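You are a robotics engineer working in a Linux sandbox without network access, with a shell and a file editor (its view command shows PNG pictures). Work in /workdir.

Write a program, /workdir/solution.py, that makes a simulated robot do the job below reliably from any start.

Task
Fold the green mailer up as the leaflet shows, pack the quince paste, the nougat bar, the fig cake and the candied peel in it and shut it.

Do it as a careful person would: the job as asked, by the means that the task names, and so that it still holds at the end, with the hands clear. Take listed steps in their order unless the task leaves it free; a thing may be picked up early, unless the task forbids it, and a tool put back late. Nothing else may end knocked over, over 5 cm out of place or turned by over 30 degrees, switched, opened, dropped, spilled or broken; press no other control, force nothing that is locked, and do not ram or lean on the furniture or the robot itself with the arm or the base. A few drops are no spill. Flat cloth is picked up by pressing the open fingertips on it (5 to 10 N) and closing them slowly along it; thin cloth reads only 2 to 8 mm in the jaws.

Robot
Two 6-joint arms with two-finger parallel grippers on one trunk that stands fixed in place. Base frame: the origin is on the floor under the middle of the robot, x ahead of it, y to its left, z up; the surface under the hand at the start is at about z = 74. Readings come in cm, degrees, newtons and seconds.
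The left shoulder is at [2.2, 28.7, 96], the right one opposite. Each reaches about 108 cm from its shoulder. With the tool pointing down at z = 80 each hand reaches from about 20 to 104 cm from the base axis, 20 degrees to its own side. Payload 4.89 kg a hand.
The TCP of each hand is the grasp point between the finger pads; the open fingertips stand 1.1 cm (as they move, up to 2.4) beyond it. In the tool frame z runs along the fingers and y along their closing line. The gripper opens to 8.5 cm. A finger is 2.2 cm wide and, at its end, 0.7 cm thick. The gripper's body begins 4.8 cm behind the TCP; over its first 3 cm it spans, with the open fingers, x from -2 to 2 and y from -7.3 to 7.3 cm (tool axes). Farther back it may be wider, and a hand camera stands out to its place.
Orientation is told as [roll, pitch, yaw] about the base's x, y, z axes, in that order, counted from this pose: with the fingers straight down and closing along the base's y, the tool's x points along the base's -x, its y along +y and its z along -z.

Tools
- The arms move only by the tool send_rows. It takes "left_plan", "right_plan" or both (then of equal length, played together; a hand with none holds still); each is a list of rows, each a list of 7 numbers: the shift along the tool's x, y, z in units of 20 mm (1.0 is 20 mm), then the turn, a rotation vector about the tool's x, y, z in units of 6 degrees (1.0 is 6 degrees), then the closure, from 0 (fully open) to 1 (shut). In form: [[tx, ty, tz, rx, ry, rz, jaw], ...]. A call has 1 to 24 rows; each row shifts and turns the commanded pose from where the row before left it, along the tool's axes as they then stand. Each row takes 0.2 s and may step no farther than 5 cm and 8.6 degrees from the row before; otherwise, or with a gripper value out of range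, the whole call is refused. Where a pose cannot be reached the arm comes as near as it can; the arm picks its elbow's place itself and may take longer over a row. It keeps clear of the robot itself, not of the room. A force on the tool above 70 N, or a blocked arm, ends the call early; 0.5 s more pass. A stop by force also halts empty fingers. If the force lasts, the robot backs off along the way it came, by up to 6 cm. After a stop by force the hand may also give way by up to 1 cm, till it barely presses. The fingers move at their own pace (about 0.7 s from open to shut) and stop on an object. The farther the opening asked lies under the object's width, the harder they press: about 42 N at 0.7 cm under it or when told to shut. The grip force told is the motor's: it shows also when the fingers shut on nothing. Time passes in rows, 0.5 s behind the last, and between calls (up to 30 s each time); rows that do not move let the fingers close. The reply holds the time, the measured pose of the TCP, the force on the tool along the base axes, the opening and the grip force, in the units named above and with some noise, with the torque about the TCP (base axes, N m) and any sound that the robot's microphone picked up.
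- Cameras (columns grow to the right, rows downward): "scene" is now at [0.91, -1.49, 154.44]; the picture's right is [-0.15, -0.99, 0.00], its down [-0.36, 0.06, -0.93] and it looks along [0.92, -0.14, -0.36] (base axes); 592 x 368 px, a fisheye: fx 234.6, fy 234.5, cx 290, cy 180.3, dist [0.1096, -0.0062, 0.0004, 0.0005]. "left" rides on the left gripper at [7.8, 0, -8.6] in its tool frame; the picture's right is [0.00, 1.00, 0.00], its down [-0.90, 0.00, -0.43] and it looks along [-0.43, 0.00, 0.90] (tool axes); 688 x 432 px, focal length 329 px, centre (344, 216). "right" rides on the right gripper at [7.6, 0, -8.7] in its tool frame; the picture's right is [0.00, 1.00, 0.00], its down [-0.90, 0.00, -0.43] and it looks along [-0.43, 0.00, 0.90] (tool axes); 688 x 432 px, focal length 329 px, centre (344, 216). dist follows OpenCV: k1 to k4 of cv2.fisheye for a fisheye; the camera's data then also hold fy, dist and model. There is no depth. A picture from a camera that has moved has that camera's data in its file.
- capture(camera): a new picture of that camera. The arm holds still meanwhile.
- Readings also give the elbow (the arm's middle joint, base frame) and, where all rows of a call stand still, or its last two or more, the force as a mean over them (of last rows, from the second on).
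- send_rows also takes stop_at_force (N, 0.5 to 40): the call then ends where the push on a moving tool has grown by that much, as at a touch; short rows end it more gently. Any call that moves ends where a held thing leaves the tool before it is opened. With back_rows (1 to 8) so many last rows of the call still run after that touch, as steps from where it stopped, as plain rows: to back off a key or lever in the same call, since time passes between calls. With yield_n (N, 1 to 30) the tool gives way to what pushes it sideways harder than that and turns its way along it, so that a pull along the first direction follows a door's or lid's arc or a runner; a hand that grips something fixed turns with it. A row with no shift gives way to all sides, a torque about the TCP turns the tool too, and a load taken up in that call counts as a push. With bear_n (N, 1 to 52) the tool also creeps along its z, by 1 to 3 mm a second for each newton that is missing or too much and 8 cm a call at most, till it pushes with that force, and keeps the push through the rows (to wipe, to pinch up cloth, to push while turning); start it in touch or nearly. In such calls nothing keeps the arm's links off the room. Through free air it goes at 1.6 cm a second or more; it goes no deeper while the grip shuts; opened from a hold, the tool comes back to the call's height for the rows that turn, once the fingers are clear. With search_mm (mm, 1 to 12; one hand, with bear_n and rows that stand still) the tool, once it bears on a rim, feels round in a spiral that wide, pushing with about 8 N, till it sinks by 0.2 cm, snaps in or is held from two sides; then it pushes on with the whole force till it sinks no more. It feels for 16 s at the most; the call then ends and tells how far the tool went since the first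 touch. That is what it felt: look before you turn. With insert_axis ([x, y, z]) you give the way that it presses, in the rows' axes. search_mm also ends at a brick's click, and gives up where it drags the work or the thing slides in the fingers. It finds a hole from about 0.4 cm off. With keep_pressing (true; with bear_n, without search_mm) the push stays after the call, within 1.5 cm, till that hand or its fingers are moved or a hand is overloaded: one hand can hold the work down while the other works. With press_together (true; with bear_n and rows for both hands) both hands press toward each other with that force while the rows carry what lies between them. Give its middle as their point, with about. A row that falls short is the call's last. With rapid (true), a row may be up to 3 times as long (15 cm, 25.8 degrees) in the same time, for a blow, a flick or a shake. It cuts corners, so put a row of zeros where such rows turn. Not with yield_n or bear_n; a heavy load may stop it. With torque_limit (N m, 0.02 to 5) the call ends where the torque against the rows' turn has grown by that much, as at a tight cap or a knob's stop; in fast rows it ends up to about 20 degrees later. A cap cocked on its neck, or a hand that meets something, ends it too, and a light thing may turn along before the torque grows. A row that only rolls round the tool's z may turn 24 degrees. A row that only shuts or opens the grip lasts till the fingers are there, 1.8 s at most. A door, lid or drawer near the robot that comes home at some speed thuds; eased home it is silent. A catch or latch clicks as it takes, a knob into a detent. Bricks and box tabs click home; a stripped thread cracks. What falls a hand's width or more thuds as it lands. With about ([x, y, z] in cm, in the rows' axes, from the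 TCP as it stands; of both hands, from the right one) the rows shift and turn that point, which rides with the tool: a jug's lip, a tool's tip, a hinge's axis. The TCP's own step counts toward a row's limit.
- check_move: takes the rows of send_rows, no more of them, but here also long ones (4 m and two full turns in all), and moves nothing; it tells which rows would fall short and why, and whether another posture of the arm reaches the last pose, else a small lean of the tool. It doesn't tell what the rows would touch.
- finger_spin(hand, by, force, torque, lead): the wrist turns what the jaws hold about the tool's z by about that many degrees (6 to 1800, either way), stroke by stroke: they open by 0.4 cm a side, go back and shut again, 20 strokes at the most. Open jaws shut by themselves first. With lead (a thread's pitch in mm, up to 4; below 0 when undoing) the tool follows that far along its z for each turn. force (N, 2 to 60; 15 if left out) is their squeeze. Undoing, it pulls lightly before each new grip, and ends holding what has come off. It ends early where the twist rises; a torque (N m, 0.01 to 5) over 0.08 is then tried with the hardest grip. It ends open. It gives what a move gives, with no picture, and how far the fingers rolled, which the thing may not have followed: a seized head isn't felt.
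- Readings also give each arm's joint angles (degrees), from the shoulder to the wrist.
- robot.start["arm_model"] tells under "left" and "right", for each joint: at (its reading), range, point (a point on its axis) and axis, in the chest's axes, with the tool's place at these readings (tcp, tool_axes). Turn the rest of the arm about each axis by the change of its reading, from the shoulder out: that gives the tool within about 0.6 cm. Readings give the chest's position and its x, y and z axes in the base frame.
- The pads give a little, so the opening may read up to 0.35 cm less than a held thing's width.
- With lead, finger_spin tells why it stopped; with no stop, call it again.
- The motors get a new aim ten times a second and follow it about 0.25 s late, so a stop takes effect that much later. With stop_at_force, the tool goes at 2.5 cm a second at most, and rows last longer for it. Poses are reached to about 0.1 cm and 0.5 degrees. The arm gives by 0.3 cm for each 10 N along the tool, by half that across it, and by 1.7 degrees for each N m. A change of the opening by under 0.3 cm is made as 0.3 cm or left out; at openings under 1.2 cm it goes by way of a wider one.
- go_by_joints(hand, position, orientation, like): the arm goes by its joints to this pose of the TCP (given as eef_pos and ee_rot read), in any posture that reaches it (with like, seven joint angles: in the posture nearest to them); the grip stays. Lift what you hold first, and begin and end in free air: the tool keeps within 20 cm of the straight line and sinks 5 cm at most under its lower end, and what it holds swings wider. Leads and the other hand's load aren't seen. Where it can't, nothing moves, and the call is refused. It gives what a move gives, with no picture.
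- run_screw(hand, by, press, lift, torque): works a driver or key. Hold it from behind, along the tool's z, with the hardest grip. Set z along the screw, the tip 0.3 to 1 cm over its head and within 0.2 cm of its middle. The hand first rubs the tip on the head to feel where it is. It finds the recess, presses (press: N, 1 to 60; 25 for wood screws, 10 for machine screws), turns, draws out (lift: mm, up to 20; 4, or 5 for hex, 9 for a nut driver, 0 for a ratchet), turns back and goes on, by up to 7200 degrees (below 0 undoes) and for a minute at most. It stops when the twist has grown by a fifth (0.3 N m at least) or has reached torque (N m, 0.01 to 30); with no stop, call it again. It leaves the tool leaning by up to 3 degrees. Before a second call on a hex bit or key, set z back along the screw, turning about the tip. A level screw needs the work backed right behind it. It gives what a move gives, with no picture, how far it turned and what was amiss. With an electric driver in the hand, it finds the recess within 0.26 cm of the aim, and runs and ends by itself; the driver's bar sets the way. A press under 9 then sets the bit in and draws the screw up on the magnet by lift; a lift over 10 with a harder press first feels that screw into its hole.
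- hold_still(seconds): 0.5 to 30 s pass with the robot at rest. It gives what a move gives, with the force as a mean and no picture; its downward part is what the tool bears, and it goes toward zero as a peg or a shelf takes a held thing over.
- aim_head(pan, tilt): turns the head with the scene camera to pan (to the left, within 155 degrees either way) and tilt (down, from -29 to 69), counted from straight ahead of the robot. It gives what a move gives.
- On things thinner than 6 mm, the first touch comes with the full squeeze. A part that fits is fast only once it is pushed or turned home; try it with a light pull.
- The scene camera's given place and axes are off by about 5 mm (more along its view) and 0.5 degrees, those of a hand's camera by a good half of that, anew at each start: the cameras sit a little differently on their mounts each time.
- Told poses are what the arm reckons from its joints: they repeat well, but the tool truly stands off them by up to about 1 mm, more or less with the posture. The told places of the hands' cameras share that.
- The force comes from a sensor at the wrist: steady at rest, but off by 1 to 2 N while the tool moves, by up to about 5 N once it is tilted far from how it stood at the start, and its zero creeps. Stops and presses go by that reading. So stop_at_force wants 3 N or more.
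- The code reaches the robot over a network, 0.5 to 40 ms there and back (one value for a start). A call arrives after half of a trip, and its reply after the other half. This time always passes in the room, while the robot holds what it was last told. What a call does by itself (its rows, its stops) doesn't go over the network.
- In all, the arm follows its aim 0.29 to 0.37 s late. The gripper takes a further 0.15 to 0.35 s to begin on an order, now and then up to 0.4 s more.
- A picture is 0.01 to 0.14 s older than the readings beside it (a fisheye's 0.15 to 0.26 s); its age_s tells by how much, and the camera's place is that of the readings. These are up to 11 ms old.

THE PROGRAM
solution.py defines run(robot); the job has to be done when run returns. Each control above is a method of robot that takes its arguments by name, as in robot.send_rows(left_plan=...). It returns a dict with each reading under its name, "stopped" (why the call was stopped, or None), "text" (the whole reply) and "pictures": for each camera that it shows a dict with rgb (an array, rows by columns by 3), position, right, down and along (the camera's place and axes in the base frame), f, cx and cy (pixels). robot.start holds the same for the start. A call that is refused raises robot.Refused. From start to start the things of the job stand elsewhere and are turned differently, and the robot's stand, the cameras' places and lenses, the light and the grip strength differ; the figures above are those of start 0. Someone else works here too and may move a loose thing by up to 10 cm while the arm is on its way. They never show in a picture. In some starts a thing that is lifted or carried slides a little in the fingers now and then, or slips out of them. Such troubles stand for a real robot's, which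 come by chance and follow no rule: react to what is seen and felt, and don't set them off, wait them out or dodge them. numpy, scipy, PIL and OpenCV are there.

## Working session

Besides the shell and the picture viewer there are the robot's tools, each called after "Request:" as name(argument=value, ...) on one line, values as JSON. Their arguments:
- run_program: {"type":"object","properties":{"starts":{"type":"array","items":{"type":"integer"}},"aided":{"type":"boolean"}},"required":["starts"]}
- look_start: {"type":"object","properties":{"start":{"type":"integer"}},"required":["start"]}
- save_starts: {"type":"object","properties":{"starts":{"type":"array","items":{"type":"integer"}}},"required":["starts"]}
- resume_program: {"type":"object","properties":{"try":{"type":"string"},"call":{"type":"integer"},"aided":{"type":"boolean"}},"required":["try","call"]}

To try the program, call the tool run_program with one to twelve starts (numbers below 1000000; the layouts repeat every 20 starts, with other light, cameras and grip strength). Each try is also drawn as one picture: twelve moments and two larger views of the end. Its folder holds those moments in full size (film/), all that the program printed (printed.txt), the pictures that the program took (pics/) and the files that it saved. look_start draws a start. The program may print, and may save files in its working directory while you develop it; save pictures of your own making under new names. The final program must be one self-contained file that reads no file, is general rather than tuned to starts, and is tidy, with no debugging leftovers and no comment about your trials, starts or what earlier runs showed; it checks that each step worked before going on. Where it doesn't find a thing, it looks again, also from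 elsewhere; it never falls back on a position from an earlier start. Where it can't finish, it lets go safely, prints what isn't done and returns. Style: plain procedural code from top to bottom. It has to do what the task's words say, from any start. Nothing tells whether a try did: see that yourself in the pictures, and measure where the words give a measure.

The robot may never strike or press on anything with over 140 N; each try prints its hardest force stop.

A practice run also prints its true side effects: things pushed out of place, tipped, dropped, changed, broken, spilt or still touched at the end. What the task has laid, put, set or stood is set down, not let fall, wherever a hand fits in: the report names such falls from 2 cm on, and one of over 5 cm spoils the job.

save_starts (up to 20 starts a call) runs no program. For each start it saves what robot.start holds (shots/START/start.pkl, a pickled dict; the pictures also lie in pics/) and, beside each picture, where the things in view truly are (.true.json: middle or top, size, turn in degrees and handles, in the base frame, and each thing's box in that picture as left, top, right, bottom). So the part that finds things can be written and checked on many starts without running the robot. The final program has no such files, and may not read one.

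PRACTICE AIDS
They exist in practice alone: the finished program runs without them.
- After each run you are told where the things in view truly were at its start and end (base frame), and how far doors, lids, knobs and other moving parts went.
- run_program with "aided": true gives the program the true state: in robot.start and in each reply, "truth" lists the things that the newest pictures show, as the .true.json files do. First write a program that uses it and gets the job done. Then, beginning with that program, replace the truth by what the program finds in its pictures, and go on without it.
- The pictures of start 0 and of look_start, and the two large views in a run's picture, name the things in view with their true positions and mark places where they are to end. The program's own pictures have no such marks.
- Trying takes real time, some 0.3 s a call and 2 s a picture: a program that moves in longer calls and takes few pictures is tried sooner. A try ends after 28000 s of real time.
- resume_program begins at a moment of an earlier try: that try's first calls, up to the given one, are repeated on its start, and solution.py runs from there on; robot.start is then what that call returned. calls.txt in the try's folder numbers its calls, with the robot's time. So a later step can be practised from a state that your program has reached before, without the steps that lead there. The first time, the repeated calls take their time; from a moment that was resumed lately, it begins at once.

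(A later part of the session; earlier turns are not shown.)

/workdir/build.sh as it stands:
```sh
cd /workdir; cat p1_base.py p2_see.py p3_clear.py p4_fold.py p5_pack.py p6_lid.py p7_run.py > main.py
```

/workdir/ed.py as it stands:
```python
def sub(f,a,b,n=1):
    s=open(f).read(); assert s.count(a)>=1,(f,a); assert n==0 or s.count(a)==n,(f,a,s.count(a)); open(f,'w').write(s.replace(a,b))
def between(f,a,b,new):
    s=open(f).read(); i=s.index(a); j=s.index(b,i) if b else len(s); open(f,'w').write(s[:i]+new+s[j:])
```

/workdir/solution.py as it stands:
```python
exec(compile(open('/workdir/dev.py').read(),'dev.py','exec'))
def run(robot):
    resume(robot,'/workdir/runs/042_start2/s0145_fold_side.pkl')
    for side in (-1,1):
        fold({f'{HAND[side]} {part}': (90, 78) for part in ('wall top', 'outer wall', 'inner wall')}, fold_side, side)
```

```bash
cd /workdir && cat p5_pack.py p6_lid.py p7_run.py; cat d2.py; cat d3.txt
```

```text
# ---------------------------------------------------------------- packing

# Each carton's row in the box (its v) and how far the hand leans away from the lid there.
ROWS = {'quince paste': (2.6, 25), 'nougat bar': (-1.9, 10), 'fig cake': (-1.9, 10), 'candied peel': (2.6, 25)}


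def slot(name):
    return vec(7.05 - SWEETS[name][0][0] / 2, ROWS[name][0], 0.3)


def pack(name):
    """Set a carton in its corner, tilted a little so that the hand clears the side wall."""
    side, pitch, (length, _, height) = state['side'][name], ROWS[name][1], SWEETS[name][0]
    tilt = turn(V, -8)

    def at(bottom, gap=length - 0.5):
        tip = bottom + length / 2 * sin(8) * W + tilt @ W * (height - 0.8)
        return pose(tip, tilt @ turn(U, pitch) @ CAMERA_FRONT, gap, side, shut_to=length - 0.5)

    move({side: pose((30, -2, 22), CAMERA_FRONT, OPEN, side)})
    pick(name, side, pitch, (0, 2))
    home = slot(name)
    move({side: [at(vec(30, -2, 2.6)), at(vec(21, -2, 2.6)), at(vec(18, -2, 7.3)), at(home + 7 * W), at(home + 2.5 * W)]},
         step=2.5, hold=1, carrying=True)
    if not holding(side):
        raise Trouble(f'the {name} slipped out')
    move({side: at(home + 0.1 * W)}, step=0.7, hold=1, touch=6, carrying=True)
    set_jaws(side, length + 0.4)
    move({side: [at(home + tilt @ W * 7, length + 0.4), at(home + 12 * W, length + 0.4), aside(side, OPEN)]}, step=2.5)
# ---------------------------------------------------------------- shutting the lid

def lid_top(lean):
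    """The middle of the tuck flap's crease, with the lid leaning forward from upright by this angle."""
    return vec(0, 5.65 - 10.94 * sin(lean), 5.95 + 10.94 * cos(lean))


def fold_wing(side):
    """Fold this side's wing forward, while the other hand pinches the lid from above."""
    upright = turn(V, 6) @ CAMERA_OUTSIDE
    pinch = pose((2, 5.6, 15.6), upright, 0, -side)
    move({-side: [shifted(pinch, back=11, gap=OPEN), shifted(pinch, back=0.5, gap=OPEN)]}, step=3, hold=1)
    move({-side: pinch}, hold=5)
    if not 0.15 < finger_gap(-side) < 0.6:
        raise Trouble('the lid is not between the fingers')
    axes = turn(V, 50) @ CAMERA_FRONT

    def at(angle):
        return pushing(vec(8.7, 5.6, np.interp(angle, (95, 155), (12.6, 11.5))), vec(cos(angle), -sin(angle), 0),
                       vec(-sin(angle), -cos(angle), 0), 4, axes, side)

    move({side: [aside(side), pose((20, 10, 13), axes, 0, side), at(-35)]})
    move({side: [at(angle) for angle in (0, 20, 45, 70, 95, 120, 140, 158)]}, step=1, hold=2)
    wait(6)
    move({side: [at(angle) for angle in (130, 110, 90, 70)] + [pose((18, 1, 13), axes, 0, side), aside(side)]}, step=2)
    let_go(-side, gap=6, back=11)


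FRONT_CORNER = dict(u=6, w=3.3, lean=30)


def fold_tuck():
    """Pinch the tuck flap and turn it forward about its crease, leaning the lid back to give the wrist room."""
    def at(fold, lean, gap=0.0, back=0.0):
        axes = turn(U, fold + lean) @ CAMERA_OUTSIDE
        return pose(lid_top(lean) + 3 * U - (1.7 + back) * axes[:, 2], axes, gap, shut_to=0)

    fold = max(0.0, state['folds']['tuck flap'])
    grip_front(-1, **FRONT_CORNER)
    move({1: [at(fold, 0, OPEN, 8), at(fold, 0, OPEN, 0.5)]}, step=3, hold=1)
    move({1: at(fold, 0)}, hold=5)
    if not 0.15 < finger_gap(1) < 0.6:
        raise Trouble('the tuck flap is not between the fingers')
    move({1: [at(*p) for p in np.linspace((fold, 0), (124, -44), 13)]}, swing=5, hold=1)
    wait(6)
    move({1: [at(*p) for p in np.linspace((114, -44), (71, -13), 7)]}, swing=5)
    let_go(1, gap=4.2, back=7)
    move({1: pose((8, -4, 26), turn(U, 30) @ CAMERA_OUTSIDE, OPEN)})
    let_go(-1)


def shut_lid():
    """Carry the lid down with the jaws astride its top corner, one finger on the lid and one on the tuck flap."""
    def hand(pitch, far_tip, gap):
        axes = turn(U, pitch) @ CAMERA_OUTSIDE
        return pose(far_tip + axes[:, 1] * gap / 2, axes, gap)

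    def behind(lean, v=0.0, w=0.0):
        return hand(-20, lid_top(lean) + vec(1, 0.15 + v, w - 1.3), OPEN)

    def astride(lean, fold, reach=3.2):
        pitch = max(-20, lean - (180 - fold) / 2)
        spread = pitch - lean + 180 - fold
        gap = reach * (sin(spread) + cos(spread) * sin(lean - pitch) / cos(lean - pitch)) + 0.3
        near_tip = lid_top(lean) + turn(U, lean + fold) @ vec(1, 0.15, reach)
        return hand(pitch, near_tip + turn(U, pitch) @ V * gap, gap)

    def on_lid(lean, pitch, gap):
        return hand(pitch, vec(1, 5.65, 5.95) + turn(U, lean) @ vec(0, 0.15, 7.75), gap)

    def backstop(v=0.0, w=0.0):
        axes = turn(W, 35) @ turn(V, 55) @ CAMERA_FRONT
        return pose((-1, 5.8 + tip_radius(axes, V) + v, 2.8 + w), axes, 0, -1)

    lean = state['folds']['back wall'] + state['folds']['lid'] - 90
    grip_front(-1, **FRONT_CORNER)
    move({1: [behind(lean, 2.5, 8), behind(lean, 2.5)]}, step=3, hold=1)
    move({1: [behind(angle) for angle in np.linspace(lean, 12, 4)]}, step=1, hold=1)
    for step in ((13, 72, 4.3), (14, 82, 4.2), (15, 92, 4.0), (16, 102, 3.7), (17, 111, 3.3)):
        move({1: astride(*step)}, step=0.7, swing=4, hold=3)
    let_go(-1, back=10)
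    beside = pose((24, 8, 17), turn(W, 20) @ turn(V, 40) @ CAMERA_FRONT, 0, -1)
    move({-1: [aside(-1), beside, backstop(6, 3), backstop(1.5)]})
    move({-1: backstop()}, step=0.5, hold=1)
    move({1: [astride(angle, 111) for angle in (26, 35, 44, 53)]}, step=0.7, swing=4)
    if move({1: [astride(angle, 111) for angle in (59, 65, 71)]}, step=0.4, swing=4, hold=1, touch=9):
        raise Trouble('the lid met something on its way down')
    move({1: [on_lid(72, 24, 4.2), on_lid(74, 10, 4.6)]}, step=0.5, swing=4)
    move({1: [on_lid(angle, 5, 5.5) for angle in (80, 86, 93)]}, step=0.3, swing=4, touch=14)
    wait(4)
    move({1: shifted(state['aim'][1], 8 * W), -1: [backstop(5, 3), beside]}, step=3)




# ---------------------------------------------------------------- the job

def back_off():
    """Set down a carton that is still held, let go, and draw both hands back and up."""
    for side in HAND:
        if holding(side) and finger_gap(side) > 2.5:
            position = state['aim'][side][0]
            move({side: shifted(state['aim'][side], W * (TABLE + 2 - position[2]))}, step=0.7, touch=5)
    move({side: shifted(state['aim'][side], gap=min(OPEN, finger_gap(side) + 1.5)) for side in HAND}, hold=4)
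    move({side: shifted(state['aim'][side], back=7 * (state['aim'][side][0][2] < TABLE + 26)) for side in HAND}, step=1.5)
    move({side: shifted(state['aim'][side], W * max(0, TABLE + 26 - state['aim'][side][0][2])) for side in HAND}, step=3)


def attempt(action, *arguments):
    try:
        action(*arguments)
    except (Trouble, state['robot'].Refused) as trouble:
        print('Backing off:', trouble)
        back_off()


def fold(creases, action, *arguments, along={}):
    """Carry out a fold, and again while a crease stands short.

    creases tells the usual and the least angle of each; along tells where other creases usually end up.
    """
    for _ in range(3):
        attempt(action, *arguments)
        look({**along, **{name: usual for name, (usual, _) in creases.items()}})
        short = [name for name, (_, least) in creases.items() if state['folds'][name] < least]
        if not short:
            return
    raise Trouble('not folded far enough: ' + ', '.join(short))


def make_room():
    calibrate()
    locate_sweets(SWEETS)
    for first, second in (('quince paste', 'candied peel'), ('nougat bar', 'fig cake')):
        side = 1 if state['sweets'][first][1] < state['sweets'][second][1] else -1
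        state['side'].update({first: side, second: -side})
    for _ in range(4):
        for name in sorted(SWEETS, key=lambda name: abs(state['sweets'][name][1])):
            if not well_placed(name):
                attempt(set_aside, name)
        locate_sweets(SWEETS)
        if all(map(well_placed, SWEETS)):
            return
    raise Trouble('the cartons could not be moved out of the way')


def fold_box():
    place_blank()
    fold({'front wall': (86, 78)}, fold_front_wall, along={'floor': 0, 'back wall': 33})
    fold({'back wall': (88, 82)}, fold_back_wall, along={'floor': 0, 'left back ear': -25, 'right back ear': -25})
    attempt(slide_box, vec(max(state['edge'] + 11, 55), 0, -90))
    look({})
    for side, hand in HAND.items():
        fold({hand + ' front ear': (90, 70), hand + ' back ear': (90, 70)}, fold_ears, side)
    for side, hand in reversed(HAND.items()):
        fold({hand + ' outer wall': (90, 80)}, fold_side, side, along={hand + ' wall top': 90, hand + ' inner wall': 90})


def in_box(place):
    u, v, _ = (vec(*place[:2], TABLE) - to_base((0, 0, 0))) @ turn(W, state['place'][2])
    return abs(u) < 8 and abs(v) < 5


def pack_box():
    for name in ROWS:
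        for _ in range(3):
            attempt(pack, name)
            state['sweets'].pop(name)
            state['sweets'].update(find_sweets(look({}), 2.05))
            if name not in state['sweets']:
                locate_sweets([name])
            if in_box(state['sweets'][name]):
                break
        else:
            raise Trouble(f'the {name} is not in the mailer')


def shut_box():
    for side, hand in HAND.items():
        fold({hand + ' wing': (90, 84)}, fold_wing, side)
    fold({'tuck flap': (72, 62)}, fold_tuck, along={'lid': -14})
    fold({'lid': (90, 85)}, shut_lid, along={'tuck flap': 90})


def run(robot):
    state.update(robot=robot, reply=robot.start, clicks=0, folds=dict(FLAT), sweets={}, side={},
                 mount={side: np.zeros(6) for side in HAND})
    state['aim'] = {side: (*measured(side), OPEN) for side in HAND}
    steps = {'make room': make_room, 'fold the mailer': fold_box, 'pack it': pack_box, 'shut it': shut_box}
    try:
        for name in list(steps):
            steps[name]()
            del steps[name]
        print('The mailer is folded, packed and shut.')
    except (Trouble, robot.Refused) as trouble:
        print(f'Not done: {", ".join(steps)} ({trouble}).')
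        try:
            back_off()
        except (Trouble, robot.Refused) as trouble:
            print('The hands could not be drawn clear:', trouble)
import dry,sys,json,pickle
exec(open('main.py').read())
EDGE=[57,52.5,47.7,53,37.5,42.5,43,52,49,50,48,47.5,52,47.5,46,52.5,51,50,38,50]
def setup(s):
    global F,T
    F=dry.Fake(); F.edge=EDGE[s]
    T={t['name']:t for h in('left','right','scene') for t in json.load(open(f'shots/{s}/pics/000_{h}.true.json'))['things']}
    state.update(robot=F,reply=F.start,clicks=0,folds=dict(FLAT),side={},mount={k:np.zeros(6) for k in HAND},edge=EDGE[s])
    state['aim']={k:(*measured(k),OPEN) for k in HAND}
    state['sweets']={n:vec(*T[n]['centre'][:2],T[n]['yaw']) for n in SWEETS}
    state['place']=vec(*T['green mailer']['centre'][:2],T['green mailer']['yaw'])
def capture(side): return None
def find_sweets(p): return {n:v.copy() for n,v in state['sweets'].items()}
def find_blank(p): return state['place']
def holding(s): return True
def finger_gap(s): return .3
def calibrate(): pass
def look(e):
    state['folds'].update(e); rep('work'); take_pictures({k:look_pose(k) for k in HAND}); rep('look')
VERB=True
def rep(t):
    r=F.report()
    if VERB: print(f'{F.t:.0f}',t,r)
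def cloud():
    P=[]
    for o,n in folded_panels(state['place'],state['folds']):
        c=o.mean(0)
        for a,b in zip(o,np.roll(o,1,0)):
            for t in (1,.7,.4): P+=list(c+t*(np.linspace(a,b,int(np.linalg.norm(a-b)/.8)+2)-c))
    return np.array(P)
def watch(names):
    for n in names:
        def w(*a,_f=globals()[n],_n=n,**k):
            rep('..'); r=_f(*a,**k); rep(_n+str([x for x in a if not isinstance(x,np.ndarray)])); return r
        globals()[n]=w
exec(sys.argv[1])
import inspect
setup(int(sys.argv[2])); VERB=False
make_room(); place_blank(); look({}); VERB=True
F.obst=lambda:{'B':CL[0]}
CL=[cloud()]
mv=move; first=[True]
def move(*a,**k):
    CL[0]=cloud(); w=F.w; F.w={}
    r=mv(*a,**k)
    fr=inspect.stack()[1]
    b={x:v for x,v in F.w.items() if x[0]=='B' and (v[0]<2.5 if first[0] or fr.function=='take_pictures' else v[0]<1.2 and v[1]!='finger')}
    if b: print('    ',fr.function,fr.lineno,' '.join(f'{x}={v[0]:.1f}({v[1]})' for x,v in b.items()))
    first[0]=fr.function=='take_pictures'
    for x,v in w.items(): F.note(x,*v)
    for x in('Bl','Br'): F.w.pop(x,None)
    return r
def look(e):
    state['folds'].update(e); rep(str(list(e))); take_pictures({k:[look_pose(k),look_pose(k,-25*k),look_pose(k)] for k in HAND})
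fold_box(); [pack(n) for n in ROWS]; shut_box(); rep('end')
```

```bash
cd /workdir && python3 -c "
from ed import *
sub('p4_fold.py','((0, 5.1), (-3, 4.9), (3, 4.9))','((0, 5.1), (-3, 4.9), (1.6, 4.9))')
" && sh build.sh && echo "exec(compile(open('/workdir/dev.py').read(),'dev.py','exec'))" > solution.py && python3 d2.py "exec(open('d3.txt').read())" 2 | tail -40
```

```text
106 ['floor', 'back wall', 'front wall'] gap=2.5(cam-block) lim=26.4(r2) sing=52.4(l) tab=2.6(lcam)
     fold_back_wall 686 Bl=0.8(finger)
146 ['floor', 'left back ear', 'right back ear', 'back wall'] gap=12.3(finger-block) lim=31.4(r2) sing=45.0(r) tab=2.9(lcam)
     grip_front 707 Bl=1.9(finger)
160 [] gap=20.5(block-finger) lim=42.9(l2) sing=48.4(r) tab=8.9(lcam)
     grip_front 707 Bl=1.9(finger)
     fold_ears 737 Br=0.6(body)
201 ['right front ear', 'right back ear'] gap=9.0(finger-finger) lim=27.7(r2) sing=45.0(r) tab=4.1(rbody)
     grip_front 707 Br=1.9(finger)
     fold_ears 737 Bl=0.6(body)
244 ['left front ear', 'left back ear'] gap=9.0(finger-finger) lim=27.7(l2) sing=45.0(l) tab=4.1(lbody)
     grip_front 707 Br=1.9(finger)
     roll_side_wall 796 Bl=0.6(block)
     roll_side_wall 798 Bl=0.6(block)
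313 ['left wall top', 'left inner wall', 'left outer wall'] gap=4.9(finger-block) lim=41.7(l2) sing=42.0(l) tab=3.3(lbody)
     grip_front 707 Bl=1.9(finger)
     roll_side_wall 796 Br=0.6(block)
     roll_side_wall 798 Br=0.6(block)
383 ['right wall top', 'right inner wall', 'right outer wall'] gap=4.9(block-finger) lim=41.7(r2) sing=42.0(r) tab=3.3(rbody)
507 ['right wing'] gap=6.9(finger-finger) lim=28.9(l2) sing=40.0(r) tab=5.8(rcam)
     fold_wing 864 Br=1.4(finger)
537 ['left wing'] gap=6.9(finger-finger) lim=48.1(l2) sing=40.0(l) tab=13.4(lbody)
     grip_front 707 Bl=0.8(finger)
571 ['lid', 'tuck flap'] gap=3.6(block-block) lim=37.4(r3) sing=59.1(r) tab=4.4(rfore)
     grip_front 707 Bl=0.8(finger)
     shut_lid 935 Bl=0.7(cam)
     shut_lid 943 Bl=0.6(cam)
618 ['tuck flap', 'lid'] gap=3.9(finger-finger) lim=42.7(l2) sing=42.5(l) tab=3.9(lbody)
623 end gap=19.7(finger-block) lim=50.1(r2) sing=58.1(l) tab=21.6(lbody)
```

Request:
run_program(starts=[2,4,11], aided=true)

```text
start 2: the program ran to its end; ended at 656 s after 321 calls; force stops 0; side effects: none; picture: runs/045_start2/film.png
truly, at the start (base frame, cm): green mailer middle [66.0, -10.1, 74.1], turned -91.0 degrees; quince paste middle [71.8, 21.7, 74.9], turned 14.0 degrees; green mailer inside top [66.4, -10.1, 74.3], turned -91.0 degrees; nougat bar middle [87.4, 9.5, 74.8], turned -157.0 degrees; fig cake middle [55.8, -45.0, 74.9], turned -163.0 degrees; candied peel middle [66.6, -39.1, 74.8], turned -16.0 degrees; green mailer left inner wall middle [66.3, 9.1, 74.1], turned to 0.0 degrees (shut 90.0, open 0.0); green mailer left wall top middle [66.3, 5.9, 74.1], turned to 0.0 degrees (shut 90.0, open 0.0); green mailer left outer wall middle [66.2, 2.7, 74.1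], turned to -0.0 degrees (shut 90.0, open 0.0); green mailer left front ear middle [57.8, 2.0, 74.1], turned to -0.0 degrees (shut 90.0, open 0.0); green mailer left back ear middle [74.6, 1.8, 74.1], turned to 0.0 degrees (shut 90.0, open 0.0); green mailer front wall middle [57.5, -9.9, 74.1], turned to 0.0 degrees (shut 90.0, open 0.0); green mailer left lid wing middle [83.2, 0.5, 74.1], turned to 0.0 degrees (shut 90.0, open 0.0); green mailer back wall middle [74.6, -10.2, 74.1], turned to -0.0 degrees (shut 90.0, open 0.0); green mailer right inner wall middle [65.8, -29.2, 74.1], turned to 0.0 degrees (shut 90.0, open 0.0); green mailer right wall top middle [65.8, -26.0, 74.1], turned to 0.0 degrees (shut 90.0, open 0.0)
truly, at the end (base frame, cm): green mailer middle [58.8, -0.2, 74.1], turned -90.0 degrees; quince paste middle [66.2, 38.0, 74.9], turned 14.0 degrees; green mailer inside top [59.2, -0.2, 74.3], turned -90.0 degrees; nougat bar middle [78.1, 38.1, 74.8], turned -157.0 degrees; fig cake middle [55.8, -45.0, 74.9], turned -163.0 degrees; candied peel middle [66.6, -39.1, 74.8], turned -16.0 degrees; green mailer right lid wing middle [63.3, -9.0, 85.7], turned to 88.3 degrees (shut 90.0, open 0.0); green mailer left lid wing middle [65.3, 10.6, 85.5], turned to 0.0 degrees (shut 90.0, open 0.0); green mailer tuck flap middle [66.1, -0.2, 93.4], turned to 0.7 degrees (shut 90.0, open 0.0); green mailer right inner wall middle [58.9, -11.0, 79.9], turned to 83.7 degrees (shut 90.0, open 0.0); green mailer left wall top middle [58.8, 9.3, 80.0], turned to 89.3 degrees (shut 90.0, open 0.0); green mailer right wall top middle [58.9, -13.8, 79.0], turned to 33.1 degrees (shut 90.0, open 0.0); green mailer lid middle [65.3, -0.2, 85.4], turned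 to -2.0 degrees (shut 90.0, open 0.0); green mailer left outer wall middle [58.8, 9.6, 77.1], turned to 89.5 degrees (shut 90.0, open 0.0); green mailer left inner wall middle [58.8, 8.9, 77.1], turned to 90.0 degrees (shut 90.0, open 0.0); green mailer right outer wall middle [58.9, -11.9, 76.4], turned to 51.0 degrees (shut 90.0, open 0.0)
truly, parts that move: green mailer left inner wall turns from 90 (shut) to 0 (open) degrees: 0 at the start, 0 to 110.6 on the way, 90 at the end; green mailer left wall top turns from 90 (shut) to 0 (open) degrees: 0 at the start, -0.6 to 99.4 on the way, 89.3 at the end; green mailer left outer wall turns from 90 (shut) to 0 (open) degrees: -0 at the start, -0 to 90.4 on the way, 89.5 at the end; green mailer left front ear turns from 90 (shut) to 0 (open) degrees: -0 at the start, -20.4 to 146.7 on the way, 89.5 at the end; green mailer left back ear turns from 90 (shut) to 0 (open) degrees: 0 at the start, -52 to 146.6 on the way, 89.5 at the end; green mailer front wall turns from 90 (shut) to 0 (open) degrees: 0 at the start, -0.1 to 143.7 on the way, 90 at the end; green mailer left lid wing turns from 90 (shut) to 0 (open) degrees: 0 at the start, 0 to 0.2 on the way, 0 at the end; green mailer back wall turns from 90 (shut) to 0 (open) degrees: -0 at the start, -0 to 154.1 on the way, 86.6 at the end
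Not done: fold the mailer, pack it, shut it (not folded far enough: right outer wall).

start 4: the program ran to its end; ended at 676 s after 316 calls; force stops 0; side effects: none; picture: runs/045_start4/film.png
truly, at the start (base frame, cm): green mailer middle [54.4, -8.0, 74.1], turned -87.0 degrees; quince paste middle [74.0, 30.1, 74.9], turned -173.0 degrees; green mailer inside top [54.8, -8.0, 74.3], turned -87.0 degrees; nougat bar middle [69.8, 16.0, 74.8], turned 44.0 degrees; fig cake middle [83.1, -26.7, 74.9], turned 17.0 degrees; candied peel middle [55.7, -36.5, 74.8], turned 34.0 degrees; green mailer left inner wall middle [53.4, 11.1, 74.1], turned to 0.0 degrees (shut 90.0, open 0.0); green mailer left wall top middle [53.5, 7.9, 74.1], turned to 0.0 degrees (shut 90.0, open 0.0); green mailer left outer wall middle [53.7, 4.7, 74.1], turned to -0.0 degrees (shut 90.0, open 0.0); green mailer right inner wall middle [55.4, -27.2, 74.1], turned to 0.0 degrees (shut 90.0, open 0.0); green mailer right wall top middle [55.2, -24.0, 74.1], turned to 0.0 degrees (shut 90.0, open 0.0); green mailer right outer wall middle [55.1, -20.8, 74.1], turned to -0.0 degrees (shut 90.0, open 0.0); green mailer left back ear middle [62.1, 4.4, 74.1], turned to 0.0 degrees (shut 90.0, open 0.0); green mailer left front ear middle [45.3, 3.5, 74.1], turned to -0.0 degrees (shut 90.0, open 0.0); green mailer right front ear middle [46.6, -20.4, 74.1], turned to -0.0 degrees (shut 90.0, open 0.0); green mailer right back ear middle [63.4, -19.5, 74.1], turned to 0.0 degrees (shut 90.0, open 0.0)
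truly, at the end (base frame, cm): green mailer middle [55.6, -2.7, 74.1], turned -84.0 degrees; quince paste middle [57.3, 1.5, 75.2], turned -86.0 degrees; green mailer inside top [56.0, -2.6, 74.3], turned -84.0 degrees; nougat bar middle [53.0, 1.1, 75.1], turned 96.0 degrees; fig cake middle [53.9, -7.5, 75.2], turned -80.0 degrees; candied peel middle [58.1, -6.1, 75.1], turned -82.0 degrees; green mailer right lid wing middle [60.6, -11.1, 85.6], turned to 85.1 degrees (shut 90.0, open 0.0); green mailer left lid wing middle [60.5, 8.8, 85.5], turned to 0.0 degrees (shut 90.0, open 0.0); green mailer tuck flap middle [62.1, -2.0, 93.4], turned to 0.9 degrees (shut 90.0, open 0.0); green mailer right wall top middle [56.9, -14.4, 79.7], turned to 69.6 degrees (shut 90.0, open 0.0); green mailer right inner wall middle [56.6, -11.4, 80.2], turned to 37.6 degrees (shut 90.0, open 0.0); green mailer left wall top middle [54.5, 6.8, 79.9], turned to 92.7 degrees (shut 90.0, open 0.0); green mailer lid middle [61.7, -2.0, 85.4], turned to -1.4 degrees (shut 90.0, open 0.0); green mailer right outer wall middle [56.8, -13.6, 76.8], turned to 67.3 degrees (shut 90.0, open 0.0); green mailer left outer wall middle [54.5, 7.1, 77.1], turned to 89.5 degrees (shut 90.0, open 0.0); green mailer left inner wall middle [54.6, 6.4, 77.1], turned to 86.6 degrees (shut 90.0, open 0.0)
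truly, parts that move: green mailer left inner wall turns from 90 (shut) to 0 (open) degrees: 0 at the start, 0 to 109.8 on the way, 86.6 at the end; green mailer left wall top turns from 90 (shut) to 0 (open) degrees: 0 at the start, -0.6 to 99.5 on the way, 92.7 at the end; green mailer left outer wall turns from 90 (shut) to 0 (open) degrees: -0 at the start, -0.1 to 90.4 on the way, 89.5 at the end; green mailer right inner wall turns from 90 (shut) to 0 (open) degrees: 0 at the start, 0 to 58.2 on the way, 37.6 at the end; green mailer right wall top turns from 90 (shut) to 0 (open) degrees: 0 at the start, 0 to 99.6 on the way, 69.6 at the end; green mailer right outer wall turns from 90 (shut) to 0 (open) degrees: -0 at the start, -0 to 90.4 on the way, 67.3 at the end; green mailer left back ear turns from 90 (shut) to 0 (open) degrees: 0 at the start, -53.9 to 146.3 on the way, 89.5 at the end; green mailer left front ear turns from 90 (shut) to 0 (open) degrees: -0 at the start, -17.1 to 146.2 on the way, 89.5 at the end
Not done: pack it, shut it (the mailer is not to be seen as it should be).

start 11: the program ran to its end; ended at 890 s after 424 calls; force stops 2, the hardest at 70 N; side effects: quince paste was let fall 4 cm into its place; nougat bar was let fall 2 cm into its place; picture: runs/045_start11/film.png
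truly, at the start (base frame, cm): green mailer middle [74.6, -6.2, 74.1], turned 96.0 degrees; quince paste middle [88.6, 13.8, 74.9], turned -25.0 degrees; green mailer inside top [74.2, -6.3, 74.3], turned 96.0 degrees; nougat bar middle [75.2, 23.8, 74.8], turned -43.0 degrees; fig cake middle [66.4, -48.5, 74.9], turned -53.0 degrees; candied peel middle [88.5, -32.6, 74.8], turned 165.0 degrees; green mailer left lid wing middle [58.9, -18.8, 74.1], turned to 0.0 degrees (shut 90.0, open 0.0); green mailer right back ear middle [65.0, 4.8, 74.1], turned to 0.0 degrees (shut 90.0, open 0.0); green mailer right lid wing middle [56.5, 2.7, 74.1], turned to 0.0 degrees (shut 90.0, open 0.0); green mailer right inner wall middle [72.6, 12.8, 74.1], turned to 0.0 degrees (shut 90.0, open 0.0); green mailer right wall top middle [72.9, 9.6, 74.1], turned to 0.0 degrees (shut 90.0, open 0.0); green mailer left back ear middle [67.6, -19.1, 74.1], turned to 0.0 degrees (shut 90.0, open 0.0); green mailer right outer wall middle [73.3, 6.4, 74.1], turned to -0.0 degrees (shut 90.0, open 0.0); green mailer tuck flap middle [49.8, -8.9, 74.1], turned to -0.0 degrees (shut 90.0, open 0.0); green mailer lid middle [57.8, -8.1, 74.1], turned to -0.0 degrees (shut 90.0, open 0.0); green mailer left inner wall middle [76.7, -25.3, 74.1], turned to 0.0 degrees (shut 90.0, open 0.0)
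truly, at the end (base frame, cm): green mailer middle [59.4, 0.2, 74.1], turned -90.0 degrees; quince paste middle [61.6, 4.4, 75.2], turned 86.0 degrees; green mailer inside top [59.8, 0.2, 74.3], turned -90.0 degrees; nougat bar middle [57.5, 3.8, 75.1], turned 89.0 degrees; fig cake middle [57.1, -3.7, 75.2], turned -90.0 degrees; candied peel middle [61.6, -3.5, 75.1], turned 90.0 degrees; green mailer right lid wing middle [64.1, -9.6, 85.6], turned to 58.1 degrees (shut 90.0, open 0.0); green mailer left lid wing middle [65.4, 11.0, 85.5], turned to 13.2 degrees (shut 90.0, open 0.0); green mailer tuck flap middle [66.1, 0.2, 93.4], turned to 0.8 degrees (shut 90.0, open 0.0); green mailer left inner wall middle [59.4, 11.3, 80.3], turned to 70.1 degrees (shut 90.0, open 0.0); green mailer right inner wall middle [59.4, -11.1, 79.9], turned to 81.9 degrees (shut 90.0, open 0.0); green mailer left wall top middle [59.4, 13.9, 78.8], turned to 38.6 degrees (shut 90.0, open 0.0); green mailer right wall top middle [59.4, -13.8, 78.6], turned to 34.0 degrees (shut 90.0, open 0.0); green mailer lid middle [65.9, 0.2, 85.4], turned to 4.6 degrees (shut 90.0, open 0.0); green mailer right front ear middle [56.0, -9.4, 77.1], turned to 87.2 degrees (shut 90.0, open 0.0); green mailer left front ear middle [56.0, 9.9, 77.1], turned to 85.2 degrees (shut 90.0, open 0.0)
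truly, parts that move: green mailer left lid wing turns from 90 (shut) to 0 (open) degrees: 0 at the start, -0.1 to 13.4 on the way, 13.2 at the end; green mailer right back ear turns from 90 (shut) to 0 (open) degrees: 0 at the start, -50.7 to 141.3 on the way, 82.8 at the end; green mailer right lid wing turns from 90 (shut) to 0 (open) degrees: 0 at the start, 0 to 120.4 on the way, 58.1 at the end; green mailer right inner wall turns from 90 (shut) to 0 (open) degrees: 0 at the start, 0 to 122.8 on the way, 81.9 at the end; green mailer right wall top turns from 90 (shut) to 0 (open) degrees: 0 at the start, -0.1 to 64.4 on the way, 34 at the end; green mailer left back ear turns from 90 (shut) to 0 (open) degrees: 0 at the start, -50.7 to 149.2 on the way, 87.7 at the end; green mailer right outer wall turns from 90 (shut) to 0 (open) degrees: -0 at the start, -0 to 90.5 on the way, 45.2 at the end; green mailer tuck flap turns from 90 (shut) to 0 (open) degrees: -0 at the start, -0 to 1.2 on the way, 0.8 at the end
Backing off: stopped in row 6 (right hand): the force on the tool passed its limit at 70 N (the readings are from after the stop); the commanded pose is now the measured one
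Backing off: stopped in row 9 (right hand): the force on the tool passed its limit at 70 N (the readings are from after the stop); the commanded pose is now the measured one
Not done: pack it, shut it (the mailer is not to be seen as it should be).
```

```bash
cd /workdir; for s in 2 4 11; do echo == $s; cut -c1-220 runs/045_start$s/log.txt; done
```

```text
== 2
#12 calibrate place 66.1 -10.0 -90.9 err 0.05 0.11 0.1 edge 48.20000000000033 {1: array([ 0.18,  0.27,  0.24, -0.04, -0.2 , -0.2 ]), -1: array([ 0.39,  0.09, -0.6 , -0.06, -0.08,  0.02])}
#18 sweets q:72 22 14(0.0 0.1 0) c:67 -39 164(0.1 0.1 -0) f:56 -45 16(0.3 0.1 -1)
#24 sweets c:67 -39 164(0.1 0.1 -0) f:56 -45 17(0.1 0.0 -0) q:72 22 14(0.0 0.2 0)
#30 sweets f:56 -45 17(0.3 -0.0 -0) q:72 22 14(0.1 0.1 0) c:67 -39 164(0.1 0.1 -0) n:87 10 23(0.0 0.1 0)
#32 sweets n:87 10 23(-0.0 0.1 0)
#41 set_aside nougat bar
#43 sweets q:72 22 14(-0.0 -0.1 -0)
#52 set_aside quince paste
#58 sweets c:67 -39 164(0.1 0.1 -0) f:56 -45 16(0.2 0.0 -1) q:66 38 15(0.1 0.2 1) n:78 38 23(0.1 0.1 0)
#65 slide_blank 55.7 0.0 -90.0
#72 slide_blank 55.7 0.0 -90.0
#75 [112] place_blank place 56.4 0.6 -93.8 err -0.00 0.04 0.2
#97 [168] look place 56.6 0.6 -93.4 err 0.11 0.07 -0.4 ag 0.98 clicks 0 F=2/2 FW=82/84 BW=34/-0 RFE=-12/-8 LFE=-7/-8
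#112 [215] look place 55.8 0.6 -95.2 err -0.08 0.08 -0.2 ag 0.97 clicks 0 F=1/1 BW=95/-0 lid=7/8 RFE=-7/-8 RBE=-29/-27 LBE=-24/-27
#123 [233] look place 59.2 0.0 -90.0 err 0.01 0.05 -0.0 ag 0.96 clicks 0 RFE=-14/-8 LW=-3/0
#142 [284] look place 59.2 0.1 -90.2 err 0.02 0.10 -0.2 ag 0.95 clicks 0 BW=82/-0 TF=-13/1 RFE=90/87 RBE=90/81 LBE=-25/-24 RW=43/53 LW=-8/0
#161 [336] look place 59.2 0.0 -90.2 err -0.00 0.10 -0.2 ag 0.95 clicks 0 FW=86/84 BW=91/-0 TF=-3/1 LFE=90/86 LBE=89/85 RIW=5/1 LIW=-3/0 RW=48/53 LW=-5/0
  !! #188 roll_side_wall:797<fold_side:810<fold_box:1008 heard: click, click
#197 [407] look place 59.1 -0.1 -90.3 err -0.06 -0.00 -0.3 ag 0.94 clicks 2 FW=91/84 lid=2/6 LFE=90/90 LBE=89/90 LOW=90/90 LWT=90/90 LIW=90/90
  !! #211 roll_side_wall:785<fold_side:810<fold_box:1008 stopped in row 5 (right hand): the held thing left the tool; the commanded pose is now the measured one
  !! #220 roll_side_wall:791<fold_side:810<fold_box:1008 stopped in row 12 (right hand): the held thing left the tool; the commanded pose is now the measured one
  !! #221 roll_side_wall:791<fold_side:810<fold_box:1008 stopped in row 4 (right hand): the held thing left the tool; the commanded pose is now the measured one
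  !! #225 roll_side_wall:794<fold_side:810<fold_box:1008 stopped in row 4 (right hand): the held thing left the tool; the commanded pose is now the measured one
#243 [506] look place 59.0 -0.2 -90.1 err 0.02 -0.02 -0.1 ag 0.93 clicks 2 lid=-1/2 ROW=69/63 RWT=100/11 RIW=92/100 RW=58/80
#280 [577] look place 58.9 -0.3 -89.8 err 0.01 -0.14 0.2 ag 0.93 clicks 2 lid=-5/-2 TF=-13/1 ROW=68/52 RWT=120/32 RIW=85/84 RW=70/78
  !! #294 roll_side_wall:789<fold_side:810<fold_box:1008 stopped in row 5 (right hand): the held thing left the tool; the commanded pose is now the measured one
  !! #298 roll_side_wall:791<fold_side:810<fold_box:1008 stopped in row 11 (right hand): the force on the tool changed by as much as was asked; the commanded pose now lies on the row's line, as far along as the tool got
#318 [651] look place 58.8 -0.4 -89.5 err 0.03 -0.16 0.5 ag 0.93 clicks 2 ROW=69/51 RWT=120/33 RIW=86/84 RW=79/88
== 4
#12 calibrate place 54.3 -7.9 -86.7 err -0.12 0.05 0.3 edge 37.70000000000018 {1: array([ 0.25, -0.12,  0.87, -0.37,  0.22, -0.24]), -1: array([ 0.06, -0.14, -0.32, -0.18,  0.19, -0.25])}
#18 sweets f:83 -27 17(0.2 0.1 0) c:56 -36 34(0.1 0.0 0) q:74 30 7(-0.1 0.2 0) n:70 16 44(-0.1 0.1 0)
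#20 sweets n:70 16 44(0.0 -0.0 0)
#29 set_aside nougat bar
#31 sweets f:83 -27 18(0.0 0.1 1)
#40 set_aside fig cake
#42 sweets q:74 30 8(-0.2 -0.2 1)
#51 set_aside quince paste
#57 sweets f:77 -38 18(0.2 0.1 1) c:56 -36 34(0.1 0.0 0) q:77 38 6(-0.1 0.3 -1) n:65 38 44(-0.2 0.3 0)
#64 slide_blank 45.2 0.0 -90.0
#67 [102] place_blank place 45.8 0.0 -87.9 err -0.21 0.03 0.1
#89 [158] look place 46.1 0.0 -87.7 err 0.01 0.15 0.3 ag 0.97 clicks 0 F=3/3 FW=81/84 BW=35/-0 RFE=-13/-5 LFE=-6/-5 LIW=-7/0 RW=-3/0
#104 [203] look place 45.2 -0.0 -89.4 err -0.27 0.08 0.6 ag 0.96 clicks 0 F=1/1 BW=95/-0 lid=7/8 RFE=-5/-5 RBE=-31/-29 LBE=-22/-29 ROW=3/0 RW=1/0
#115 [222] look place 55.0 0.1 -89.5 err -0.10 0.10 0.5 ag 0.95 clicks 0 RFE=-12/-5 LBE=-27/-29 ROW=-2/0 LIW=-3/0 LW=-4/0
#134 [274] look place 54.9 0.2 -89.3 err -0.15 0.10 0.7 ag 0.94 clicks 0 BW=91/-0 lid=3/6 RFE=91/88 RBE=91/86 RW=8/8
#153 [325] look place 54.9 0.2 -89.3 err -0.14 0.08 0.7 ag 0.94 clicks 0 FW=85/84 LFE=90/86 LBE=89/86
  !! #171 roll_side_wall:789<fold_side:810<fold_box:1008 stopped in row 5 (left hand): the held thing left the tool; the commanded pose is now the measured one
  !! #181 roll_side_wall:797<fold_side:810<fold_box:1008 heard: click, click
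#190 [400] look place 54.7 0.1 -89.2 err -0.14 -0.06 0.8 ag 0.93 clicks 2 FW=90/84 LFE=90/90 LBE=89/90 ROW=2/0 LOW=90/90 LWT=90/93 LIW=90/86
  !! #205 roll_side_wall:786<fold_side:810<fold_box:1008 stopped in row 7 (right hand): the held thing left the tool; the commanded pose is now the measured one
  !! #216 roll_side_wall:794<fold_side:810<fold_box:1008 stopped in row 3 (right hand): the held thing left the tool; the commanded pose is now the measured one
#234 [498] look place 54.5 0.2 -90.6 err -0.24 0.05 -1.6 ag 0.89 clicks 2 lid=-7/-3 TF=-7/1 ROW=100/90 RWT=-10/71 RIW=90/10 RW=47/86
#237 sweets q:77 38 8(-0.2 -0.3 1) n:64 38 45(-0.5 -0.3 1)
#246 pack quince paste
#251 [535] look place 54.5 0.3 -89.3 err -0.17 0.07 -0.3 ag 0.89 clicks 2 FW=90/90 BW=95/87 lid=-12/-3 RW=53/86
#251 sweets q:56 4 89(-0.4 -0.1 0)
#254 sweets n:65 38 45(-0.1 0.0 1)
#262 pack nougat bar
#267 [568] look place 54.5 -0.1 -88.3 err -0.17 0.04 -0.3 ag 0.88 clicks 2 ROW=96/86 RWT=-10/75 LW=-8/0
#267 sweets q:56 4 91(-0.4 -0.1 1) n:52 4 91(-0.3 -0.1 -0)
#270 sweets f:77 -38 18(-0.1 0.1 1)
  !! #277 pack:850<pack_box:1019 stopped in row 5 (right hand): the force on the tool changed by as much as was asked; the commanded pose now lies on the row's line, as far along as the tool got
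#279 pack fig cake
#288 [613] look place 54.5 -1.7 -87.3 err -0.23 0.07 -0.3 ag 0.85 clicks 2 lid=-8/-1 ROW=90/76 RIW=92/25
#288 sweets q:56 2 90(-0.2 -0.1 -1) n:52 2 92(-0.3 0.1 -0) f:52 -7 97(-0.4 -0.0 1)
#291 sweets c:56 -37 35(-0.1 -0.1 1)
  !! #298 pack:850<pack_box:1019 stopped in row 2 (right hand): the force on the tool changed by as much as was asked; the commanded pose now lies on the row's line, as far along as the tool got
#300 pack candied peel
#313 [669] look place 55.4 -2.8 -83.6 err -0.16 -0.09 0.4 ag 0.71 clicks 2 ROW=90/67 RWT=-10/70 RIW=92/38
== 11
#12 calibrate place 74.7 -6.3 96.1 err 0.14 -0.05 0.1 edge 48.20000000000033 {1: array([ 0.14, -0.06,  0.39,  0.16,  0.09,  0.05]), -1: array([-0.22,  0.18,  0.52,  0.09,  0.24,  0.35])}
#18 sweets c:89 -33 165(0.2 0.0 -0) q:89 14 155(0.1 -0.2 0) f:67 -49 126(0.3 -0.1 -1) n:75 24 137(0.3 -0.1 -0)
#20 sweets q:89 14 155(0.3 -0.2 -0)
#29 set_aside quince paste
#31 sweets n:75 24 137(0.2 -0.2 -0)
#40 set_aside nougat bar
#42 sweets c:89 -32 165(0.4 0.1 -0)
#51 set_aside candied peel
#57 sweets c:78 -38 165(0.3 0.0 -0) q:78 38 155(0.3 0.0 -0) f:67 -49 126(0.3 -0.1 -1) n:66 38 136(0.3 -0.0 -1)
#64 slide_blank 68.9 4.4 171.1
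  !! #70 slide_blank:597<place_blank:613<fold_box:1000 stopped in row 6 (right hand): the force on the tool passed its limit at 70 N (the readings are from after the stop); the commanded pose is now the measured one
TROUBLE slide_blank stopped in row 6 (right hand): the force on the tool passed its limit at 70 N (the readings are from after the stop); the commanded pose is now the measured one
#70 slide_blank 69.5 3.3 166.2
#80 slide_blank 67.5 4.4 189.1
  !! #86 slide_blank:597<place_blank:613<fold_box:1000 stopped in row 9 (right hand): the force on the tool passed its limit at 70 N (the readings are from after the stop); the commanded pose is now the measured one
TROUBLE slide_blank stopped in row 9 (right hand): the force on the tool passed its limit at 70 N (the readings are from after the stop); the commanded pose is now the measured one
#86 slide_blank 67.5 4.3 -172.5
#97 slide_blank 55.7 0.0 -90.0
#100 [176] place_blank place 56.5 0.1 -92.6 err 0.05 0.02 -0.6
#122 [230] look place 56.9 0.1 -92.1 err 0.16 0.06 -0.1 ag 0.98 clicks 0 F=1/1 FW=82/84 BW=34/-0 RFE=-11/-8 LFE=-8/-8
#137 [277] look place 56.3 0.1 -93.0 err -0.01 0.10 -0.0 ag 0.96 clicks 0 F=0/0 BW=94/-0 lid=6/7 RFE=-6/-8 RBE=-28/-26 LBE=-24/-26 RIW=-4/1
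#148 [296] look place 59.3 -0.0 -90.3 err 0.18 0.08 0.7 ag 0.96 clicks 0 RFE=-10/-8 RIW=-0/1
#167 [347] look place 59.3 0.1 -90.9 err 0.02 0.07 0.1 ag 0.96 clicks 0 BW=83/-0 TF=-9/1 RFE=89/87 RBE=90/83 RW=44/54 LW=-10/0
#186 [398] look place 59.2 0.1 -90.9 err 0.01 0.07 0.1 ag 0.95 clicks 0 FW=86/84 BW=87/-0 TF=-4/1 LFE=90/85 LBE=89/88 LW=5/12
#228 [481] look place 59.1 0.1 -90.9 err 0.02 0.10 0.1 ag 0.94 clicks 0 LFE=86/85 ROW=3/0 LOW=60/47 LWT=120/40 LIW=89/66 LW=9/13
  !! #245 roll_side_wall:791<fold_side:810<fold_box:1008 stopped in row 10 (left hand): the force on the tool changed by as much as was asked; the commanded pose now lies on the row's line, as far along as the tool got
#265 [551] look place 59.0 0.1 -90.6 err 0.03 -0.01 0.4 ag 0.94 clicks 0 LOW=97/49 LWT=120/40 LIW=138/70 RW=50/54
  !! #279 roll_side_wall:785<fold_side:810<fold_box:1008 stopped in row 5 (right hand): the held thing left the tool; the commanded pose is now the measured one
#308 [639] look place 59.0 0.0 -90.6 err 0.04 0.14 -0.6 ag 0.93 clicks 0 ROW=65/0 RWT=120/31 RIW=85/81
#345 [712] look place 59.1 0.1 -90.9 err 0.06 0.23 0.1 ag 0.92 clicks 0 lid=1/4 TF=-8/1 ROW=98/0 RWT=120/32 RIW=141/80 RW=50/64
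#348 sweets q:78 38 154(-0.2 -0.2 -1)
  !! #355 pack:850<pack_box:1019 stopped in row 2 (left hand): the force on the tool changed by as much as was asked; the commanded pose now lies on the row's line, as far along as the tool got
#357 pack quince paste
#362 [749] look place 59.4 0.4 -90.4 err 0.02 0.26 -0.4 ag 0.92 clicks 0 BW=86/82 lid=4/4 TF=-12/1 ROW=98/50 LOW=101/49 RW=51/59
#362 sweets q:62 4 86(0.2 0.2 0)
#365 sweets n:66 38 136(-0.1 -0.0 -1)
  !! #372 pack:850<pack_box:1019 stopped in row 2 (left hand): the force on the tool changed by as much as was asked; the commanded pose now lies on the row's line, as far along as the tool got
#374 pack nougat bar
#379 [788] look place 59.4 0.6 -90.6 err 0.05 0.39 -0.6 ag 0.92 clicks 0 TF=-18/1 LIW=134/70 RW=47/58
#379 sweets q:62 4 86(0.2 0.2 0) n:58 4 88(0.1 0.2 -1)
#382 sweets c:78 -38 165(0.2 0.3 0) f:67 -48 126(0.3 0.4 -1)
  !! #389 pack:850<pack_box:1019 stopped in row 5 (right hand): the force on the tool changed by as much as was asked; the commanded pose now lies on the row's line, as far along as the tool got
#391 pack fig cake
#396 [822] look place 59.5 0.5 -90.6 err 0.08 0.25 -0.6 ag 0.84 clicks 0 lid=8/5 ROW=94/50
#396 sweets q:62 4 87(0.1 0.2 1) n:58 4 89(0.1 0.1 -0) f:57 -3 94(0.3 0.3 4)
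#399 sweets c:78 -37 165(-0.0 0.4 0)
  !! #406 pack:850<pack_box:1019 stopped in row 5 (right hand): the force on the tool changed by as much as was asked; the commanded pose now lies on the row's line, as far along as the tool got
#408 pack candied peel
#421 [881] look place 59.5 0.5 -90.6 err 0.11 0.28 -0.6 ag 0.74 clicks 0
```

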